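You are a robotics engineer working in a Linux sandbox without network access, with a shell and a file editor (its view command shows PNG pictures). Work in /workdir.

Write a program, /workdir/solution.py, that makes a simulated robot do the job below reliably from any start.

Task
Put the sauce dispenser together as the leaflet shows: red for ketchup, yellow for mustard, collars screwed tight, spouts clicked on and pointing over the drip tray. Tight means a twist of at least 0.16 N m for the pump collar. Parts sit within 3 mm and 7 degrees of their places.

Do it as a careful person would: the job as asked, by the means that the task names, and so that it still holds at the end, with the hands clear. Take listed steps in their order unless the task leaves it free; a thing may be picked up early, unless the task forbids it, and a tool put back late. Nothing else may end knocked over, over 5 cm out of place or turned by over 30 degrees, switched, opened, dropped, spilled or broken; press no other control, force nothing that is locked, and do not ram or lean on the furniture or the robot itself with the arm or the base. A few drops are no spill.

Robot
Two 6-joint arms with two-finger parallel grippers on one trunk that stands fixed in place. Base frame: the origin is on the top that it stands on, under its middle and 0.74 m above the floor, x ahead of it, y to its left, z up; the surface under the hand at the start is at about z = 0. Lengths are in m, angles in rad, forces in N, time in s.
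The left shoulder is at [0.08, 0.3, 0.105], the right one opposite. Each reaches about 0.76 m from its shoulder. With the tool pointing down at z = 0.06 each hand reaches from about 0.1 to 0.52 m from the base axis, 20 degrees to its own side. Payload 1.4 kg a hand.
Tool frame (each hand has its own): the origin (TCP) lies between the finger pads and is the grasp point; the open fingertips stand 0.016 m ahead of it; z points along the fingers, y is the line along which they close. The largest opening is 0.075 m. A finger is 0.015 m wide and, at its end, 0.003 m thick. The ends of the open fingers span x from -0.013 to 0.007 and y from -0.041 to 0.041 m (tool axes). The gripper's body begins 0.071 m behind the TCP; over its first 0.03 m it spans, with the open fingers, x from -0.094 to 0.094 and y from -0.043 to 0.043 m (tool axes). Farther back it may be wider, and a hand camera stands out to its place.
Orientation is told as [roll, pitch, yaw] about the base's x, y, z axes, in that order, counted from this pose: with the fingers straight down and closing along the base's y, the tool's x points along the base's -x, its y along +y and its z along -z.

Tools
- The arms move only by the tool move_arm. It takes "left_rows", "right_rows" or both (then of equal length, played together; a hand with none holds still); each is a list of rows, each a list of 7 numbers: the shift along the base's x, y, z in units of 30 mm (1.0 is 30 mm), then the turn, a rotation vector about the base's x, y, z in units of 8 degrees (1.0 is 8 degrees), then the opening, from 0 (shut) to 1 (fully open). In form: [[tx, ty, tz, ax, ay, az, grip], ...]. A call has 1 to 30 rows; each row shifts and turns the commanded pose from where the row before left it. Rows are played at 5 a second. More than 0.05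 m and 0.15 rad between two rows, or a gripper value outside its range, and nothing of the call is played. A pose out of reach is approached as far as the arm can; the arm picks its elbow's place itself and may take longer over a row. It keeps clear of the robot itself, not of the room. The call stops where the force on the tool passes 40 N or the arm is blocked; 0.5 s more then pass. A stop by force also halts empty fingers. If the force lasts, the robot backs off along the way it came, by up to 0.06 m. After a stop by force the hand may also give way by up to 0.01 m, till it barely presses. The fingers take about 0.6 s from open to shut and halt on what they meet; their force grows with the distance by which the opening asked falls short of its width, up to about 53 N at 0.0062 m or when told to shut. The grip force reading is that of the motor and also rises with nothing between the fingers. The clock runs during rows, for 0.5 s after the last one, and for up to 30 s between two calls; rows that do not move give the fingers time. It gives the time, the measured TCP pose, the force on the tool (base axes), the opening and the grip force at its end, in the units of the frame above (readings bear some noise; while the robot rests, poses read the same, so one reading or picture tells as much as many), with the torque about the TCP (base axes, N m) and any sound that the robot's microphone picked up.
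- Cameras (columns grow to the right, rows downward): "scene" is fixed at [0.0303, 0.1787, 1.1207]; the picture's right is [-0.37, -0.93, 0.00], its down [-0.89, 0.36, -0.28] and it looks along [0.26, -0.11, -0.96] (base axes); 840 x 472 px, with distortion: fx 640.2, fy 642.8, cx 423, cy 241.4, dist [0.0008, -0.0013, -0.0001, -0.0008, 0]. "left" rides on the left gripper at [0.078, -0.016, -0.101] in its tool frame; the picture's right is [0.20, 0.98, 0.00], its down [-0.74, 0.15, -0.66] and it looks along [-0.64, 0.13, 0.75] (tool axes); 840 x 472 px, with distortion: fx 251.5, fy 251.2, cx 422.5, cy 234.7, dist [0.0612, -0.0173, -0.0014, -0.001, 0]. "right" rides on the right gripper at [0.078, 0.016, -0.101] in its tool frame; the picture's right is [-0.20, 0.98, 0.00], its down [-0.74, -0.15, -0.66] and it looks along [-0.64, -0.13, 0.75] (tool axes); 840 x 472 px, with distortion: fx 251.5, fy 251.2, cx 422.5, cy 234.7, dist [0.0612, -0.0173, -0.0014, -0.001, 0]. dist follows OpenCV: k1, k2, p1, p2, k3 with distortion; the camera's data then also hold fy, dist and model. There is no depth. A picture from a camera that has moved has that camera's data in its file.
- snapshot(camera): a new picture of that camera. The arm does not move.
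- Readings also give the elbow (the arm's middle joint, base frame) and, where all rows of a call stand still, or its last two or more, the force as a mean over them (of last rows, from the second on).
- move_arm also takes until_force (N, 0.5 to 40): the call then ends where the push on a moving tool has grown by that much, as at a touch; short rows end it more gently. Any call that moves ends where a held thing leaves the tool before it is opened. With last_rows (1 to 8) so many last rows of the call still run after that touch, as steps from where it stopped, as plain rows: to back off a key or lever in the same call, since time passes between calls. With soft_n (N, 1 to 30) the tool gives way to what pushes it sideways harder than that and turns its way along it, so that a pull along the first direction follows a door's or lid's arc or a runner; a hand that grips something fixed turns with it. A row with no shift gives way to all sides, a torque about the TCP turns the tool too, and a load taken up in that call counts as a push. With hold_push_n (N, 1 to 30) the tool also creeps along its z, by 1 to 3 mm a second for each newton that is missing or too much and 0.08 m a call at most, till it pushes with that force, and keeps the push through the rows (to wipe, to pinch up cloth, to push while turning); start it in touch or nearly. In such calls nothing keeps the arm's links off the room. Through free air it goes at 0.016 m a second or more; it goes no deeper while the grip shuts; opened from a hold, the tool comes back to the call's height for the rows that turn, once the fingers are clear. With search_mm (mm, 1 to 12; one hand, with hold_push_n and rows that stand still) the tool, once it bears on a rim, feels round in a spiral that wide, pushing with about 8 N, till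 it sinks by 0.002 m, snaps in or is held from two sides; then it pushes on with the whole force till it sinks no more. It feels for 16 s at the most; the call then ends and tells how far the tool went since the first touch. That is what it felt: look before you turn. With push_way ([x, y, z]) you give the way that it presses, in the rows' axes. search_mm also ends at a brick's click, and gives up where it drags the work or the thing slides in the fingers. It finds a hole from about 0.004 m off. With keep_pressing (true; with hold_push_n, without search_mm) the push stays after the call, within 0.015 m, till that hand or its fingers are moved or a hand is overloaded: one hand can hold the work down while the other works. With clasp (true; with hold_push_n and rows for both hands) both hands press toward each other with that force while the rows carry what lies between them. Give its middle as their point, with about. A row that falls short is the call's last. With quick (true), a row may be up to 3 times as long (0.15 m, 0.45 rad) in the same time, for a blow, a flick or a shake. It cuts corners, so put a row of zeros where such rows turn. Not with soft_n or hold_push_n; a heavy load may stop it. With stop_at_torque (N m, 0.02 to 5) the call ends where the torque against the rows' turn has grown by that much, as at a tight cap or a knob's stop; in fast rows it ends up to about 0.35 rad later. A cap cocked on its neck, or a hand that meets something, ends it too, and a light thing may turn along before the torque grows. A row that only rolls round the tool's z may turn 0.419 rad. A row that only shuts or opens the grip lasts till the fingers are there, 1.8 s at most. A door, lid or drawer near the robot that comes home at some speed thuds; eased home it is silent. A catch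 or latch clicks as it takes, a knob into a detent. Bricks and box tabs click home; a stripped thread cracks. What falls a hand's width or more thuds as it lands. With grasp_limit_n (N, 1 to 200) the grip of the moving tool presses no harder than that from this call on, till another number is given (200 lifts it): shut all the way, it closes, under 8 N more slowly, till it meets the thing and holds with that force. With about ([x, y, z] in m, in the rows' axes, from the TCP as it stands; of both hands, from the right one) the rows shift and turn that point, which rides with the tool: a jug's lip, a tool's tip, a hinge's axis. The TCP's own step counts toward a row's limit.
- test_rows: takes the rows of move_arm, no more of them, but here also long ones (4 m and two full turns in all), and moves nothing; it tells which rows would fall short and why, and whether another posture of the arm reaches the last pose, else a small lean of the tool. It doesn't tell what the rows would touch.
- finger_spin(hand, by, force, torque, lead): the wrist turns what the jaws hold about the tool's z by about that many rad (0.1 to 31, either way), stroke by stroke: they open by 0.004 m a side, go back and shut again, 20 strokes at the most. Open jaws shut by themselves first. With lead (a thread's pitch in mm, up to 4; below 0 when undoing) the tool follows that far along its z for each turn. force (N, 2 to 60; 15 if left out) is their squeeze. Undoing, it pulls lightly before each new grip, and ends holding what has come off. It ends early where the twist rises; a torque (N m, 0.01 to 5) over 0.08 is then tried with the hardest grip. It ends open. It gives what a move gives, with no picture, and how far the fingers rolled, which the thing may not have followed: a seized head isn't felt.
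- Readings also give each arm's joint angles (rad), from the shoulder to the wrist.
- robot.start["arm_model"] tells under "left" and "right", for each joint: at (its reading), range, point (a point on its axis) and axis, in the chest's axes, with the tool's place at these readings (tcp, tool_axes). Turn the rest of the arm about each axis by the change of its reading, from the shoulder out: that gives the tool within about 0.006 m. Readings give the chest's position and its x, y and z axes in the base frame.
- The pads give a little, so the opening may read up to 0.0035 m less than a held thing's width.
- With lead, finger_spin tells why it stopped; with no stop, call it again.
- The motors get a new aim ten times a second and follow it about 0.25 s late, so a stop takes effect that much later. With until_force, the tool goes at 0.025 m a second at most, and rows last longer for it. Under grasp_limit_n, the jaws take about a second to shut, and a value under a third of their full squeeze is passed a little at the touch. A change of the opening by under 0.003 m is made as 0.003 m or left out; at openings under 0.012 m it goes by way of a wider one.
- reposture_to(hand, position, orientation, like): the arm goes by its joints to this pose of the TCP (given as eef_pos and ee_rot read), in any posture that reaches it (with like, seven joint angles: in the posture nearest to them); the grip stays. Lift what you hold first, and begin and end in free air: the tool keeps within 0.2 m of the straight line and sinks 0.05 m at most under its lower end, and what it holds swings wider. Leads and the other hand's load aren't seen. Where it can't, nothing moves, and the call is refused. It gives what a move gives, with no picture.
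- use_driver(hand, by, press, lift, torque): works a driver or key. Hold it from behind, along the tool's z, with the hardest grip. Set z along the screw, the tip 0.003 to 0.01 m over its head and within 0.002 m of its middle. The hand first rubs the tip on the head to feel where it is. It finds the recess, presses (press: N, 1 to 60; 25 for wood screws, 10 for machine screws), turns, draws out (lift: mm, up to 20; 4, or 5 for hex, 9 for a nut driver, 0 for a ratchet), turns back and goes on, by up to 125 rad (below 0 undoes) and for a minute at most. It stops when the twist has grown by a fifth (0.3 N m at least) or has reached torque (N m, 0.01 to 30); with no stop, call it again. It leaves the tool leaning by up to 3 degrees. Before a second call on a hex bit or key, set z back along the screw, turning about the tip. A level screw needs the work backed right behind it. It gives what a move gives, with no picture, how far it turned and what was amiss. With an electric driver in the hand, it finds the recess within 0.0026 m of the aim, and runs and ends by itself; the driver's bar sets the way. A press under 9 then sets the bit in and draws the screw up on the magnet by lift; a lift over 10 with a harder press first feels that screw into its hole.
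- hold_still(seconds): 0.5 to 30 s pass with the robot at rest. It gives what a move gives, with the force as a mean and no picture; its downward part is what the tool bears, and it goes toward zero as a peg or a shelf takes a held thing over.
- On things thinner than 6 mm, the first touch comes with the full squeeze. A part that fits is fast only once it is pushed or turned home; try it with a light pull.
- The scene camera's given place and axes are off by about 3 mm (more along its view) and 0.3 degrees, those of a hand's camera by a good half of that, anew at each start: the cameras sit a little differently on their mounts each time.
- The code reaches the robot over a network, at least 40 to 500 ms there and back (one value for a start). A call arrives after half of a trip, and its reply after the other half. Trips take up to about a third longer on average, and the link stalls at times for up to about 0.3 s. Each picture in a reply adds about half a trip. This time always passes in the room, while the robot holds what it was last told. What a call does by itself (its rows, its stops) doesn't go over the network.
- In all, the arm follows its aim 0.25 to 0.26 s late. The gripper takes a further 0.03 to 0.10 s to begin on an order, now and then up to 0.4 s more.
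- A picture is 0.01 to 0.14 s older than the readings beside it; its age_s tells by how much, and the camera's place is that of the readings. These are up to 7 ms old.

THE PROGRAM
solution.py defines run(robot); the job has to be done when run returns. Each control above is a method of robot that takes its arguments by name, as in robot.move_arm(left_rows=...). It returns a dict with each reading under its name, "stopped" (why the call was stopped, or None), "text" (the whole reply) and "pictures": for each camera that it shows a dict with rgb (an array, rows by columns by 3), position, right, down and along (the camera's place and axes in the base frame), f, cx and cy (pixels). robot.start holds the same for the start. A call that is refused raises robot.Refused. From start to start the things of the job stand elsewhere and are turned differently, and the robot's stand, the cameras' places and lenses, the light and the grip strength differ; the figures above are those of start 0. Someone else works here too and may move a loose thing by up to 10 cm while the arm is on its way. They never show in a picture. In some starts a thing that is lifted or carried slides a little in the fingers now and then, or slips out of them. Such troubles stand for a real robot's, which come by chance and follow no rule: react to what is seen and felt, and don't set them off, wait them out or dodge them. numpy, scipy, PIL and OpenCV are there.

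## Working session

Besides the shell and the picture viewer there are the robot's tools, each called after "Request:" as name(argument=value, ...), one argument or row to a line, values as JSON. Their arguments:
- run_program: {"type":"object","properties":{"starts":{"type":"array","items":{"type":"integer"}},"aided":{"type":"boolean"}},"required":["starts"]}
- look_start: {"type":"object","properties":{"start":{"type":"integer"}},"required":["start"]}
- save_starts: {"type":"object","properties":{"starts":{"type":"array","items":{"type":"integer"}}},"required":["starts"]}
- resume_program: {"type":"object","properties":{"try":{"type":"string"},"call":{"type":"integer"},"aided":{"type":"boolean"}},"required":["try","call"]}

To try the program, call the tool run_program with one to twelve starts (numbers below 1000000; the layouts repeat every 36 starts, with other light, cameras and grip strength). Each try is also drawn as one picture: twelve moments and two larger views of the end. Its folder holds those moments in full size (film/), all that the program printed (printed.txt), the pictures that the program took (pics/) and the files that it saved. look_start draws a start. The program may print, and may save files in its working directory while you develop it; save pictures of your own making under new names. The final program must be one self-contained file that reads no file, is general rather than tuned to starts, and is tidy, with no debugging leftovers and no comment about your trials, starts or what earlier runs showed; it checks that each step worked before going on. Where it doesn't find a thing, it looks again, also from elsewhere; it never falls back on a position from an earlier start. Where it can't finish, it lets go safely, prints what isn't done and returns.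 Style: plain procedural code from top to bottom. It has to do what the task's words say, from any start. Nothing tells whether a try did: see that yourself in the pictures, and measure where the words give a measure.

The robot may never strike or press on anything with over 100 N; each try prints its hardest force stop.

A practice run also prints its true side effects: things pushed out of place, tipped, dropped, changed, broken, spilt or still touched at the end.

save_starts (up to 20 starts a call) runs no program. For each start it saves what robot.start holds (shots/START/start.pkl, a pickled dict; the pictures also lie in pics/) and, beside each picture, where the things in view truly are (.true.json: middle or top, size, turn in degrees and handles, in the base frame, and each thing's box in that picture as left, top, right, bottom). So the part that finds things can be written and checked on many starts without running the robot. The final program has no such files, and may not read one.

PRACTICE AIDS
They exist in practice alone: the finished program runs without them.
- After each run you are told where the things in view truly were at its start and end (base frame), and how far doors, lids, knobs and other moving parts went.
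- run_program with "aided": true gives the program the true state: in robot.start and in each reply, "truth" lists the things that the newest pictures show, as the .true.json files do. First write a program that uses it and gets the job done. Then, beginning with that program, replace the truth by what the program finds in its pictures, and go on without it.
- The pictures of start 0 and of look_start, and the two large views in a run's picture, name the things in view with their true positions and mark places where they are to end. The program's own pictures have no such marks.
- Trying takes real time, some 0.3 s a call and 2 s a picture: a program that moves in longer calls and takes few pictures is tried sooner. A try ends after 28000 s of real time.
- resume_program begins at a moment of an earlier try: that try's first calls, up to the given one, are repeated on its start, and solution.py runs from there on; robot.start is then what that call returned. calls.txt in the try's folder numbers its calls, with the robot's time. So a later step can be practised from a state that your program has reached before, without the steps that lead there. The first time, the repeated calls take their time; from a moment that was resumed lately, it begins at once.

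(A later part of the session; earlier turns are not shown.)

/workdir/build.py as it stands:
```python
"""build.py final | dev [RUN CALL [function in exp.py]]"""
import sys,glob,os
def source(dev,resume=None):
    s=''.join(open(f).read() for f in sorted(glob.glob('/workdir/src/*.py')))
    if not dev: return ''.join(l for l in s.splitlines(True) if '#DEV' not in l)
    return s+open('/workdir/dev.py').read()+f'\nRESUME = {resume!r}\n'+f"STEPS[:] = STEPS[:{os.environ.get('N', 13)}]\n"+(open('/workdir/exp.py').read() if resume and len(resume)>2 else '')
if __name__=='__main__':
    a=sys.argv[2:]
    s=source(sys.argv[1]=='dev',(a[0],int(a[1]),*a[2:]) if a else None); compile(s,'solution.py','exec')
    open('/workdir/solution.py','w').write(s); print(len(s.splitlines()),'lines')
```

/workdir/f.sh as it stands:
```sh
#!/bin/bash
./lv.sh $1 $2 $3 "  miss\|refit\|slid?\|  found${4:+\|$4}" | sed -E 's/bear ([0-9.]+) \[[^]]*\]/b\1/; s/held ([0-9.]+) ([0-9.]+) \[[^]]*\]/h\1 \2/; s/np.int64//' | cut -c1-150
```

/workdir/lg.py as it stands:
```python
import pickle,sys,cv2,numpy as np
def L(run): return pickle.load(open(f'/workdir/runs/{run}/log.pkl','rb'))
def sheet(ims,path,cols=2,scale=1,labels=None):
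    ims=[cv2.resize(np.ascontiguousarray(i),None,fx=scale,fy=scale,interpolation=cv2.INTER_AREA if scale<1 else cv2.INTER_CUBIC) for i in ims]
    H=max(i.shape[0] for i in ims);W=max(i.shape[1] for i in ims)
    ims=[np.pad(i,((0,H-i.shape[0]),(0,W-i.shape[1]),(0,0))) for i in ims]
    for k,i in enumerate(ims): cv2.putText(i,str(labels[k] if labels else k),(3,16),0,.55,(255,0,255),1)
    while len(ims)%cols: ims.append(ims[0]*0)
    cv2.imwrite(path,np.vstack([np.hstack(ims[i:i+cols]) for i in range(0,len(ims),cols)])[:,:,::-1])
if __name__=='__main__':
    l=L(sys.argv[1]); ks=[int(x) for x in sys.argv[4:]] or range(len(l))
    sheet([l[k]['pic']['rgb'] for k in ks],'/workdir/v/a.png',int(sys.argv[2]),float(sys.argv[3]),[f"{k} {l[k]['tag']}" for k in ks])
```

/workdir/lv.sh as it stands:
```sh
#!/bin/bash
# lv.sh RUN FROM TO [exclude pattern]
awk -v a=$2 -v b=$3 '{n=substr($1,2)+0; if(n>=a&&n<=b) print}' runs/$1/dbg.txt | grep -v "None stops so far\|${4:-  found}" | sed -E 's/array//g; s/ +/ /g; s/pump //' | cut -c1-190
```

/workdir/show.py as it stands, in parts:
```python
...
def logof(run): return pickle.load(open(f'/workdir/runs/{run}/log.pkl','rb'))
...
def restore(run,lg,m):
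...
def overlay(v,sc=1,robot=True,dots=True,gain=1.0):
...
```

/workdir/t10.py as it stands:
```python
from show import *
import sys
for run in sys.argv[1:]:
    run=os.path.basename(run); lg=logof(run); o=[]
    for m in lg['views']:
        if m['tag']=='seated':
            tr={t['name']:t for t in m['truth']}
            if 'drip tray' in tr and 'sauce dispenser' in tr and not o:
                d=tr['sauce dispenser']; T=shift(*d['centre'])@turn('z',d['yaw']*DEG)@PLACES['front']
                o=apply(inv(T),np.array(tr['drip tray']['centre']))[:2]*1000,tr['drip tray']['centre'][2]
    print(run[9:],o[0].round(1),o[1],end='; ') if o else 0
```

Request:
run_program(
  starts=[106,87,109,43,92,93,94,95,96],
  aided=true,
)

```text
start 106: the program ran to its end; ended at 324 s after 151 calls; force stops 0; side effects: none; picture: runs/046_start106/film.png
truly, at the start (base frame, m): sauce dispenser middle [0.256, 0.42, 0.052], turned -91.0 degrees; drip tray middle [0.38, 0.706, 0.011], turned 29.0 degrees; pump barrel middle [0.21, 0.739, 0.049], turned 154.0 degrees; valve ball middle [0.135, 0.165, 0.01], turned 154.0 degrees; pump spring middle [0.107, 0.459, 0.02], turned 108.0 degrees; pump plunger middle [0.349, -0.001, 0.04], turned 2.0 degrees; pump barrel middle [0.398, 0.344, 0.049], turned 49.0 degrees; valve ball middle [0.253, 0.115, 0.01], turned 60.0 degrees; pump spring middle [0.194, 0.204, 0.02], turned -116.0 degrees; pump plunger middle [0.212, 0.586, 0.04], turned 87.0 degrees; pump collar middle [0.405, 0.474, 0.02], turned 155.0 degrees; pump spout middle [0.183, 0.657, 0.015], turned 95.0 degrees; pump collar middle [0.34, 0.224, 0.02], turned -175.0 degrees; pump spout middle [0.111, 0.053, 0.015], turned -45.0 degrees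; leaflet middle [0.571, 0.34, 0.133], turned -89.0 degrees; ball rest middle [0.38, 0.09, 0.007], turned -90.0 degrees
truly, at the end (base frame, m): sauce dispenser middle [0.255, 0.42, 0.052], turned -91.0 degrees; drip tray middle [0.205, 0.421, 0.015], turned 89.0 degrees; pump barrel middle [0.21, 0.739, 0.049], turned 154.0 degrees; pump spring middle [0.107, 0.459, 0.02], turned 108.0 degrees; pump plunger middle [0.349, -0.001, 0.04], turned 2.0 degrees; pump barrel middle [0.398, 0.344, 0.049], turned 49.0 degrees; valve ball middle [0.253, 0.115, 0.01], turned 60.0 degrees; pump spring middle [0.194, 0.204, 0.02], turned -116.0 degrees; pump plunger middle [0.212, 0.586, 0.04], turned 87.0 degrees; pump collar middle [0.405, 0.474, 0.02], turned 155.0 degrees; pump spout middle [0.183, 0.657, 0.015], turned 95.0 degrees; pump collar middle [0.34, 0.224, 0.02], turned -175.0 degrees; pump spout middle [0.111, 0.053, 0.015], turned -45.0 degrees
The dispenser is put together.

start 87: the program ran to its end; ended at 236 s after 125 calls; force stops 0; side effects: none; picture: runs/046_start87/film.png
truly, at the start (base frame, m): sauce dispenser middle [0.299, -0.12, 0.052], turned 84.0 degrees; drip tray middle [0.521, 0.118, 0.011], turned -88.0 degrees; pump barrel middle [0.461, -0.159, 0.049], turned -178.0 degrees; valve ball middle [0.404, -0.492, 0.01], turned 168.0 degrees; pump spring middle [0.163, -0.085, 0.02], turned -27.0 degrees; pump plunger middle [0.256, -0.381, 0.04], turned 98.0 degrees; pump barrel middle [0.509, -0.295, 0.049], turned 75.0 degrees; valve ball middle [0.304, -0.31, 0.01], turned 109.0 degrees; pump spring middle [0.544, -0.173, 0.02], turned -124.0 degrees; pump plunger middle [0.475, -0.055, 0.04],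 turned 39.0 degrees; pump collar middle [0.361, 0.16, 0.02], turned -154.0 degrees; pump spout middle [0.112, 0.125, 0.015], turned -121.0 degrees; pump collar middle [0.394, -0.318, 0.02], turned -142.0 degrees; pump spout middle [0.579, -0.459, 0.015], turned 64.0 degrees; ball rest middle [0.48, -0.46, 0.007], turned -90.0 degrees; leaflet middle [0.715, -0.133, 0.133], turned -94.0 degrees
truly, at the end (base frame, m): sauce dispenser middle [0.299, -0.121, 0.052], turned 84.0 degrees; drip tray middle [0.351, -0.128, 0.015], turned -96.0 degrees; pump barrel middle [0.461, -0.159, 0.049], turned -178.0 degrees; valve ball middle [0.404, -0.492, 0.01], turned 168.0 degrees; pump spring middle [0.163, -0.085, 0.02], turned -27.0 degrees; pump plunger middle [0.256, -0.381, 0.04], turned 98.0 degrees; pump barrel middle [0.509, -0.295, 0.049], turned 75.0 degrees; valve ball middle [0.304, -0.31, 0.01], turned 109.0 degrees; pump spring middle [0.544, -0.173, 0.02], turned -124.0 degrees; pump plunger middle [0.475, -0.055, 0.04], turned 39.0 degrees; pump collar middle [0.361, 0.16, 0.02], turned -154.0 degrees; pump spout middle [0.112, 0.125, 0.015], turned -121.0 degrees; pump collar middle [0.394, -0.318, 0.02], turned -142.0 degrees; pump spout middle [0.579, -0.459, 0.015], turned 64.0 degrees; ball rest middle [0.48, -0.46, 0.007], turned -90.0 degrees
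The dispenser is put together.

start 109: the program ran to its end; ended at 270 s after 132 calls; force stops 0; side effects: none; picture: runs/046_start109/film.png
truly, at the start (base frame, m): sauce dispenser middle [0.203, -0.05, 0.052], turned 3.0 degrees; drip tray middle [0.489, 0.21, 0.011], turned -96.0 degrees; pump barrel middle [0.4, -0.025, 0.049], turned -90.0 degrees; valve ball middle [0.473, -0.127, 0.01], turned 130.0 degrees; pump spring middle [0.21, 0.142, 0.02], turned -147.0 degrees; pump plunger middle [0.318, -0.433, 0.04], turned -14.0 degrees; pump barrel middle [0.484, 0.025, 0.049], turned 82.0 degrees; valve ball middle [0.392, -0.307, 0.01], turned 149.0 degrees; pump spring middle [0.513, -0.06, 0.02], turned 76.0 degrees; pump plunger middle [0.413, 0.087, 0.04], turned -171.0 degrees; pump collar middle [0.173, 0.383, 0.02], turned 145.0 degrees; pump spout middle [0.335, 0.185, 0.015], turned 62.0 degrees; pump collar middle [0.395, -0.125, 0.02], turned 44.0 degrees; pump spout middle [0.198, -0.236, 0.015], turned -32.0 degrees; ball rest middle [0.43, -0.31, 0.007], turned -90.0 degrees; leaflet middle [0.658, -0.066, 0.133], turned -91.0 degrees
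truly, at the end (base frame, m): sauce dispenser middle [0.203, -0.05, 0.052], turned 3.0 degrees; drip tray middle [0.206, -0.103, 0.015], turned 4.0 degrees; pump barrel middle [0.4, -0.025, 0.049], turned -90.0 degrees; valve ball middle [0.473, -0.127, 0.01], turned 130.0 degrees; pump spring middle [0.21, 0.142, 0.02], turned -147.0 degrees; pump plunger middle [0.318, -0.433, 0.04], turned -14.0 degrees; pump barrel middle [0.484, 0.025, 0.049], turned 82.0 degrees; valve ball middle [0.392, -0.307, 0.01], turned 149.0 degrees; pump spring middle [0.513, -0.06, 0.02], turned 76.0 degrees; pump plunger middle [0.413, 0.087, 0.04], turned -171.0 degrees; pump collar middle [0.173, 0.383, 0.02], turned 145.0 degrees; pump collar middle [0.395, -0.125, 0.02], turned 44.0 degrees; pump spout middle [0.198, -0.236, 0.015], turned -32.0 degrees; ball rest middle [0.43, -0.31, 0.007], turned -90.0 degrees
The dispenser is put together.

start 43: the program ran to its end; ended at 407 s after 228 calls; force stops 0; side effects: none; picture: runs/046_start43/film.png
truly, at the start (base frame, m): sauce dispenser middle [0.333, 0.298, 0.052], turned 9.0 degrees; drip tray middle [0.779, 0.31, 0.011], turned -37.0 degrees; pump barrel middle [0.614, 0.352, 0.049], turned -150.0 degrees; pump spring middle [0.46, 0.172, 0.02], turned -87.0 degrees; pump plunger middle [0.554, 0.076, 0.04], turned -136.0 degrees; pump barrel middle [0.232, -0.246, 0.049], turned -28.0 degrees; valve ball middle [0.438, -0.054, 0.01], turned -57.0 degrees; pump plunger middle [0.559, 0.191, 0.04], turned 92.0 degrees; pump collar middle [0.631, 0.502, 0.02], turned 103.0 degrees; pump spout middle [0.437, 0.512, 0.015], turned -148.0 degrees; pump collar middle [0.469, 0.017, 0.02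], turned 129.0 degrees; pump spout middle [0.149, -0.038, 0.015], turned -39.0 degrees; yellow mustard refill middle [0.233, -0.516, 0.13], turned -130.0 degrees; leaflet middle [0.671, -0.021, 0.133], turned -138.0 degrees
truly, at the end (base frame, m): sauce dispenser middle [0.333, 0.298, 0.052], turned 9.0 degrees; drip tray middle [0.343, 0.248, 0.015], turned 9.0 degrees; pump barrel middle [0.357, 0.126, 0.049], turned 171.0 degrees; valve ball middle [0.272, -0.183, 0.01], turned -46.0 degrees; pump spring middle [0.46, 0.172, 0.02], turned -87.0 degrees; pump plunger middle [0.554, 0.076, 0.04], turned -136.0 degrees; pump barrel middle [0.232, -0.246, 0.049], turned -28.0 degrees; valve ball middle [0.438, -0.054, 0.01], turned -57.0 degrees; pump spring middle [0.267, 0.066, 0.02], turned -13.0 degrees; pump plunger middle [0.559, 0.191, 0.04], turned 92.0 degrees; pump collar middle [0.631, 0.502, 0.02], turned 103.0 degrees; pump spout middle [0.437, 0.512, 0.015], turned -148.0 degrees; pump collar middle [0.469, 0.017, 0.02], turned 129.0 degrees; pump spout middle [0.149, -0.038, 0.015], turned -39.0 degrees; yellow mustard refill middle [0.233, -0.516, 0.13], turned -130.0 degrees
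Setback: the fingers missed the tray
The dispenser is put together.

start 92: the program ran to its end; ended at 238 s after 122 calls; force stops 0; side effects: none; picture: runs/046_start92/film.png
truly, at the start (base frame, m): sauce dispenser middle [0.375, 0.164, 0.052], turned -89.0 degrees; drip tray middle [0.206, 0.326, 0.011], turned -63.0 degrees; pump barrel middle [0.277, 0.545, 0.049], turned -167.0 degrees; valve ball middle [0.486, -0.112, 0.024], turned 86.0 degrees; pump spring middle [0.303, 0.349, 0.02], turned -92.0 degrees; pump plunger middle [0.552, -0.067, 0.04], turned 111.0 degrees; pump barrel middle [0.47, -0.244, 0.049], turned -100.0 degrees; valve ball middle [0.543, -0.257, 0.01], turned 0.0 degrees; pump spring middle [0.577, 0.104, 0.02], turned 88.0 degrees; pump plunger middle [0.506, 0.255, 0.04], turned 19.0 degrees; pump collar middle [0.53, 0.176, 0.02], turned -54.0 degrees; pump spout middle [0.206, 0.136, 0.015], turned -63.0 degrees; pump collar middle [0.284, -0.176, 0.02], turned 177.0 degrees; pump spout middle [0.217, -0.032, 0.015], turned -4.0 degrees; ball rest middle [0.453, -0.081, 0.007], turned -69.0 degrees; leaflet middle [0.721, 0.143, 0.133], turned -89.0 degrees
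truly, at the end (base frame, m): sauce dispenser middle [0.375, 0.164, 0.052], turned -89.0 degrees; drip tray middle [0.326, 0.163, 0.015], turned 90.0 degrees; pump barrel middle [0.277, 0.545, 0.049], turned -167.0 degrees; valve ball middle [0.486, -0.112, 0.024], turned 86.0 degrees; pump spring middle [0.303, 0.349, 0.02], turned -92.0 degrees; pump plunger middle [0.552, -0.067, 0.04], turned 111.0 degrees; pump barrel middle [0.47, -0.244, 0.049], turned -100.0 degrees; valve ball middle [0.543, -0.257, 0.01], turned 0.0 degrees; pump spring middle [0.577, 0.104, 0.02], turned 88.0 degrees; pump plunger middle [0.506, 0.255, 0.04], turned 19.0 degrees; pump collar middle [0.53, 0.176, 0.02], turned -54.0 degrees; pump spout middle [0.206, 0.136, 0.015], turned -63.0 degrees; pump collar middle [0.284, -0.176, 0.02], turned 177.0 degrees; pump spout middle [0.217, -0.032, 0.015], turned -4.0 degrees
The dispenser is put together.

start 93: the program ran to its end; ended at 236 s after 122 calls; force stops 0; side effects: none; picture: runs/046_start93/film.png
truly, at the start (base frame, m): sauce dispenser middle [0.317, 0.068, 0.052], turned -91.0 degrees; drip tray middle [0.469, 0.403, 0.011], turned 102.0 degrees; pump barrel middle [0.15, 0.023, 0.049], turned -12.0 degrees; valve ball middle [0.448, -0.044, 0.01], turned 118.0 degrees; pump spring middle [0.192, 0.181, 0.02], turned 172.0 degrees; pump plunger middle [0.323, -0.182, 0.04], turned -66.0 degrees; pump barrel middle [0.408, -0.111, 0.049], turned -60.0 degrees; valve ball middle [0.515, -0.234, 0.01], turned -29.0 degrees; pump spring middle [0.439, 0.239, 0.02], turned 16.0 degrees; pump plunger middle [0.444, 0.13, 0.04], turned -131.0 degrees; pump collar middle [0.138, 0.42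, 0.02], turned -161.0 degrees; pump spout middle [0.25, 0.293, 0.015], turned 177.0 degrees; pump collar middle [0.217, -0.119, 0.02], turned 94.0 degrees; pump spout middle [0.462, -0.323, 0.015], turned 95.0 degrees; ball rest middle [0.43, -0.21, 0.007], turned -90.0 degrees; leaflet middle [0.658, 0.093, 0.133], turned -92.0 degrees
truly, at the end (base frame, m): sauce dispenser middle [0.317, 0.068, 0.052], turned -91.0 degrees; drip tray middle [0.265, 0.067, 0.015], turned 89.0 degrees; pump barrel middle [0.15, 0.023, 0.049], turned -12.0 degrees; valve ball middle [0.448, -0.044, 0.01], turned 118.0 degrees; pump spring middle [0.192, 0.181, 0.02], turned 172.0 degrees; pump plunger middle [0.323, -0.182, 0.04], turned -66.0 degrees; pump barrel middle [0.408, -0.111, 0.049], turned -60.0 degrees; valve ball middle [0.515, -0.234, 0.01], turned -29.0 degrees; pump spring middle [0.439, 0.239, 0.02], turned 16.0 degrees; pump plunger middle [0.444, 0.13, 0.04], turned -131.0 degrees; pump collar middle [0.138, 0.42, 0.02], turned -161.0 degrees; pump spout middle [0.25, 0.293, 0.015], turned 177.0 degrees; pump collar middle [0.217, -0.119, 0.02], turned 94.0 degrees; pump spout middle [0.462, -0.323, 0.015], turned 95.0 degrees; ball rest middle [0.43, -0.21, 0.007], turned -90.0 degrees
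The dispenser is put together.

start 94: the program ran to its end; ended at 241 s after 126 calls; force stops 0; side effects: none; picture: runs/046_start94/film.png
truly, at the start (base frame, m): sauce dispenser middle [0.269, -0.067, 0.052], turned 159.0 degrees; drip tray middle [0.627, 0.194, 0.011], turned 5.0 degrees; pump barrel middle [0.453, -0.196, 0.049], turned 94.0 degrees; valve ball middle [0.556, -0.053, 0.01], turned 133.0 degrees; pump spring middle [0.261, 0.086, 0.02], turned 66.0 degrees; pump plunger middle [0.584, -0.357, 0.04], turned -97.0 degrees; pump barrel middle [0.483, -0.046, 0.049], turned 125.0 degrees; valve ball middle [0.505, -0.433, 0.01], turned 76.0 degrees; pump spring middle [0.31, -0.389, 0.02], turned -109.0 degrees; pump plunger middle [0.398, 0.395, 0.04], turned 15.0 degrees; pump collar middle [0.459, 0.057, 0.02], turned -10.0 degrees; pump spout middle [0.434, 0.251, 0.015], turned -94.0 degrees; pump collar middle [0.331, -0.248, 0.02], turned -66.0 degrees; pump spout middle [0.239, -0.275, 0.015], turned 5.0 degrees; ball rest middle [0.48, -0.36, 0.007], turned -90.0 degrees; leaflet middle [0.721, -0.083, 0.133], turned -90.0 degrees
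truly, at the end (base frame, m): sauce dispenser middle [0.269, -0.067, 0.052], turned 159.0 degrees; drip tray middle [0.289, -0.019, 0.015], turned -21.0 degrees; pump barrel middle [0.453, -0.196, 0.049], turned 94.0 degrees; valve ball middle [0.556, -0.053, 0.01], turned 133.0 degrees; pump spring middle [0.261, 0.086, 0.02], turned 66.0 degrees; pump plunger middle [0.584, -0.357, 0.04], turned -97.0 degrees; pump barrel middle [0.483, -0.046, 0.049], turned 125.0 degrees; valve ball middle [0.505, -0.433, 0.01], turned 76.0 degrees; pump spring middle [0.31, -0.389, 0.02], turned -109.0 degrees; pump plunger middle [0.398, 0.395, 0.04], turned 15.0 degrees; pump collar middle [0.459, 0.057, 0.02], turned -10.0 degrees; pump spout middle [0.434, 0.251, 0.015], turned -94.0 degrees; pump collar middle [0.331, -0.248, 0.02], turned -66.0 degrees; pump spout middle [0.239, -0.275, 0.015], turned 5.0 degrees; ball rest middle [0.48, -0.36, 0.007], turned -90.0 degrees
The dispenser is put together.

start 95: the program ran to its end; ended at 254 s after 118 calls; force stops 0; side effects: none; picture: runs/046_start95/film.png
truly, at the start (base frame, m): sauce dispenser middle [0.278, -0.028, 0.052], turned 169.0 degrees; drip tray middle [0.532, 0.303, 0.011], turned -105.0 degrees; pump barrel middle [0.488, -0.039, 0.049], turned 77.0 degrees; valve ball middle [0.576, -0.289, 0.01], turned -35.0 degrees; pump spring middle [0.121, 0.174, 0.02], turned -154.0 degrees; pump plunger middle [0.377, -0.327, 0.04], turned 56.0 degrees; pump barrel middle [0.25, -0.183, 0.049], turned 18.0 degrees; valve ball middle [0.48, -0.431, 0.01], turned 176.0 degrees; pump spring middle [0.57, -0.382, 0.02], turned 3.0 degrees; pump plunger middle [0.545, -0.132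, 0.04], turned 55.0 degrees; pump collar middle [0.413, 0.35, 0.02], turned -1.0 degrees; pump spout middle [0.406, 0.25, 0.015], turned 154.0 degrees; pump collar middle [0.357, -0.41, 0.02], turned 15.0 degrees; pump spout middle [0.196, -0.263, 0.015], turned -109.0 degrees; ball rest middle [0.48, -0.36, 0.007], turned -90.0 degrees; leaflet middle [0.7, -0.033, 0.133], turned -91.0 degrees
truly, at the end (base frame, m): sauce dispenser middle [0.278, -0.028, 0.052], turned 169.0 degrees; drip tray middle [0.289, 0.024, 0.015], turned 169.0 degrees; pump barrel middle [0.488, -0.039, 0.049], turned 77.0 degrees; valve ball middle [0.576, -0.289, 0.01], turned -35.0 degrees; pump spring middle [0.121, 0.174, 0.02], turned -154.0 degrees; pump plunger middle [0.377, -0.327, 0.04], turned 56.0 degrees; pump barrel middle [0.25, -0.183, 0.049], turned 18.0 degrees; valve ball middle [0.48, -0.431, 0.01], turned 176.0 degrees; pump spring middle [0.57, -0.382, 0.02], turned 3.0 degrees; pump plunger middle [0.545, -0.132, 0.04], turned 55.0 degrees; pump collar middle [0.413, 0.35, 0.02], turned -1.0 degrees; pump spout middle [0.406, 0.25, 0.015], turned 154.0 degrees; pump collar middle [0.357, -0.41, 0.02], turned 15.0 degrees; pump spout middle [0.196, -0.263, 0.015], turned -109.0 degrees; ball rest middle [0.48, -0.36, 0.007], turned -90.0 degrees
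The dispenser is put together.

start 96: the program ran to its end; ended at 238 s after 123 calls; force stops 0; side effects: none; picture: runs/046_start96/film.png
truly, at the start (base frame, m): sauce dispenser middle [0.289, 0.114, 0.052], turned -117.0 degrees; drip tray middle [0.525, 0.34, 0.011], turned -102.0 degrees; pump barrel middle [0.434, 0.304, 0.049], turned -69.0 degrees; valve ball middle [0.553, 0.128, 0.01], turned -35.0 degrees; pump spring middle [0.356, 0.568, 0.02], turned 94.0 degrees; pump plunger middle [0.385, -0.141, 0.04], turned 65.0 degrees; pump barrel middle [0.312, -0.087, 0.049], turned -150.0 degrees; valve ball middle [0.513, -0.07, 0.01], turned -97.0 degrees; pump spring middle [0.579, -0.018, 0.02], turned -149.0 degrees; pump plunger middle [0.334, 0.289, 0.04], turned -28.0 degrees; pump collar middle [0.424, 0.456, 0.02], turned -155.0 degrees; pump collar middle [0.59, -0.178, 0.02], turned -67.0 degrees; pump spout middle [0.475, 0.073, 0.015], turned 163.0 degrees; ball rest middle [0.48, -0.16, 0.007], turned -90.0 degrees; leaflet middle [0.713, 0.171, 0.133], turned -91.0 degrees; yellow mustard refill middle [0.73, -0.5, 0.13], turned -85.0 degrees
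truly, at the end (base frame, m): sauce dispenser middle [0.289, 0.114, 0.052], turned -117.0 degrees; drip tray middle [0.245, 0.134, 0.019], turned -117.0 degrees; pump barrel middle [0.434, 0.304, 0.049], turned -69.0 degrees; valve ball middle [0.553, 0.128, 0.01], turned -35.0 degrees; pump spring middle [0.356, 0.568, 0.02], turned 94.0 degrees; pump plunger middle [0.385, -0.141, 0.04], turned 65.0 degrees; pump barrel middle [0.312, -0.087, 0.049], turned -150.0 degrees; valve ball middle [0.513, -0.07, 0.01], turned -97.0 degrees; pump spring middle [0.579, -0.018, 0.02], turned -149.0 degrees; pump plunger middle [0.334, 0.289, 0.04], turned -28.0 degrees; pump collar middle [0.424, 0.456, 0.02], turned -155.0 degrees; pump spout middle [0.161, 0.36, 0.015], turned -82.0 degrees; pump collar middle [0.59, -0.178, 0.02], turned -67.0 degrees; pump spout middle [0.475, 0.073, 0.015], turned 163.0 degrees
The dispenser is put together.
```

```bash
cd /workdir; python3 t10.py runs/046_*; echo; ./lv.sh 046_start96 60 140 "refit\|miss\|slid?\|found\|calib\|left'" | sed -E 's/np.int64//; s/(bear|held) ([0-9.]+ )+\[[^]]*\]//g; s/touch \[[^]]*\]/touch/' | cut -c1-150; for r in runs/046_*; do grep -B1 -A1 " walls" $r/dbg.txt | tail -1 | sed -E 's/array//g; s/ +/ /g' | cut -c1-120; done; grep -h "seated" runs/046_*/dbg.txt | sed -E 's/ +/ /g' | cut -c1-80;  python3 - <<'E'
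from show import *
lg=logof('046_start96'); ns=[m['n'] for m in lg['views'] if m['tag'] in('hover','slid','seated')]
ims=[]
for n in ns[-3:]:
    m=[m for m in lg['views'] if m['n']==n][-1]; v=restore('046_start96',lg,m); ims.append(overlay(v,1,False,n!=ns[-1],2.0))
ims.append(overlay(v,1,False,True,2.0))
sheet(ims,'/workdir/v/a.png',2,1,[str(n) for n in ns[-3:]]+['.'])
E
```

```text
106 [-0.1  1.7] 0.015; 109 [ 0.2 -1.4] 0.015; 43 [2.1 0.8] 0.015; 87 [-1.5 -0.7] 0.015; 92 [0.1 2.7] 0.015; 93 [ 1.9 -0.3] 0.015; 94 [-1.5 -0.3] 0.015; 95 [-0.9 -1.4] 0.015; 96 [2.2 3.4] 0.019; 
[71 141s] PICK tray left 2.79 tilt 6 6 at [0.523 0.34 ] to [0.242 0.138 0.005] 
[75 166s] loose tray 0.62 0.73 [-0.923 2.439 0. ] err [-3. 2.9 1.2 -0.5]
[79 170s] loose tray 0.65 0.85 [-0.302 -2.127 -0. ] err [-3.3 0.8 1.2 -0.7]
[83 174s] lifted 2.0  err [-3.4 0.8 -0.1 -0.5]
[94 190s] lined 1 4 1.0   rel (([-1.6, 0.3, 1.4]), 14)
[105 200s] touch [-10.3 0.7 1.1] (([-0.6, 0.2, 1.8]), 9) ('drip tray', [0.246, 0.146, 0.022], -118.0, 9, [0.004, 0.04])
[106 202s] slid True [-9. -4. -0.4] (5, (12)) [-9.6 0.3 0.9] [11.6 4.9 -0.7] [0.1, 1.5, 1.0]
[107 204s] slid True [-4. -4. -0.4] (5, (12)) [-5. -2.8 0.4] [11.7 5.2 -1.1] [1.3, 1.1, 2.6]
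[108 205s] slid True [ 1. -4. -0.4] (5, (12)) [-0.3 -3.1 0.1] [11.9 5.1 -0.5] [0.3, 1.2, 0.2]
[109 207s] slid True [ 6. -4. -0.4] (5, (12)) [ 1.9 -4.7 -2.3] [11.9 5.6 -0.3] [1.0, 1.3, 0.3]
[110 209s] slid True [11. -4. -0.4] (5, (12)) [ 2.1 -5.2 -3.7] [11.7 6.7 0.1] [2.1, 4.2, 2.6]
[111 211s] slid True [16. -4. -0.4] (5, (12)) [ 2.4 -6. -4.7] [11.9 7.7 0.5] [3.6, 4.0, 4.3]
[112 214s] slid True [-1.1 -4. -4.7] (-2, (12)) [ 3.5 -5.3 7.1] [13. -3.3 -0.4] [-2.9, 1.0, 8.2]
[113 216s] slid True [-1.1 1. -4.7] (-2, (12)) [ 4.3 -4.8 7.1] [13.8 -3.3 -0.6] [0.2, 1.6, 8.0]
[114 218s] slid True [-1.1 6. -4.7] (-2, (12)) [ 2.8 -3.8 7.3] [14.8 -3.4 -0.1] [-1.6, 1.0, 4.0]
[115 220s] slid True [-1.1 11. -4.7] (-2, (12)) [ 2.8 -0.4 7.3] [15.4 -3.4 0. ] [0.0, 1.4, 3.5]
[116 224s] slid True [-1.1 -0.4 -4.7] (-2.5, 0) [ 3.6 -1.3 7.7] [ 0.3 -3.9 0.1] [-1.1, 2.3, 9.0]
[117 226s] slid True [-6.1 -0.4 -4.7] (-2.5, 0) [ 2.8 -1.3 9.1] [ 0.6 -5.2 -0.1] [-1.0, 1.3, 9.3]
[118 228s] slid True [-11.1 -0.4 -4.7] (-2.5, 0) [ 1.6 -1.8 10.3] [ 0.8 -6. -0.2] [-0.3, -0.2, 8.5]
[118 228s] walls 2.3860455700710355 -0.42880567056801516 1.5746303230242258
[119 230s] slid True [ 4. -3.9 -6.7] (-2, 0) [ 4.5 -1.8 6.8] [ 0.4 -3.4 -0.2] [1.3, 7.5, 14.1]
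[122 234s] seated 0.7 [-0.734 0.486 1.337 -0.256 -0.287 -0.106]  ('drip tray', [0.245, 0.134, 0.019], -117.0, 9, [0.004, 0.033])
[122 234s] DONE tray front
[123 238s] cpu 71 rss 445
[147 317s] slid True [ 3.3 -1.9 6. ] (-2, 0) [ 2.5 -3. 7.1] [ 0.6 -1.8 -0. ] [-0.3, 0.8, -0.5]
[125 255s] slid True [1.9 0. 2.3] (-2, 0) [0.1 1. 8.4] [-0.4 -2.4 0.4] [0.4, -1.9, 4.1]
[224 399s] slid True [ 2.8 -3. -1.5] (-2, 0) [-0.2 0.5 5. ] [-1. 1. -0.1] [-0.6, 0.1, 6.1]
[121 227s] slid True [-1.1 -2.2 -2.7] (-2, 0) [-4.5 -0.9 3.9] [-0.5 -1.2 0. ] [3.7, -3.6, 4.4]
[118 229s] slid True [ 0.6 -5.1 -2.8] (-2, 0) [ 0.7 -1.7 4.6] [0.3 2.8 0.1] [-3.1, -2.3, 4.7]
[118 227s] slid True [ 3.7 -0.4 0.4] (-2, 0) [1.2 1.2 8.1] [0.5 1.8 0.7] [-0.4, -1.2, 4.7]
[122 234s] slid True [ 3.5 -2.1 -0.9] (-2, 0) [ 1.2 -0.1 5.9] [-0. -1.4 -0.5] [1.4, 0.6, 4.2]
[114 245s] slid True [ 0.6 -2.6 -0.9] (-2, 0) [-1.4 0.4 5. ] [ 0.1 -1.8 -0.4] [1.1, -0.5, 3.8]
[119 230s] slid True [ 4. -3.9 -6.7] (-2, 0) [ 4.5 -1.8 6.8] [ 0.4 -3.4 -0.2] [1.3, 7.5, 14.1]
[150 320s] seated 0.95 [-1.167 -0.645 1.868 -0.499 -0.514 0.041] bear 0.76 [-0.9
[128 258s] seated 0.79 [-0.428 -0.344 1.828 0.154 -0.642 -0.442] bear 0.69 [-3.8
[227 403s] seated 0.84 [-0.206 1.009 -0.459 -0.296 -0.132 0.048] bear 0.78 [-0.5
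[124 230s] seated 0.87 [ 0.304 0.149 -0.058 0.188 0.034 0.073] bear 0.72 [-1.364
[121 232s] seated 0.87 [ 0.89 -0.68 -0.06 -0.649 0.607 -0.055] bear 0.71 [-1.329
[121 230s] seated 0.8 [-0.473 0.088 -0.612 0.083 -0.204 -0.029] bear 0.69 [-1.78
[125 237s] seated 0.86 [-0.158 0.491 0.098 -0.14 0.285 -0.177] bear 0.76 [-0.469
[117 249s] seated 0.76 [ 0.537 0.184 -1.13 0.042 -0.244 0.609] bear 0.74 [-2.273
[122 234s] seated 0.7 [-0.734 0.486 1.337 -0.256 -0.287 -0.106] bear 0.75 [-0.43
```

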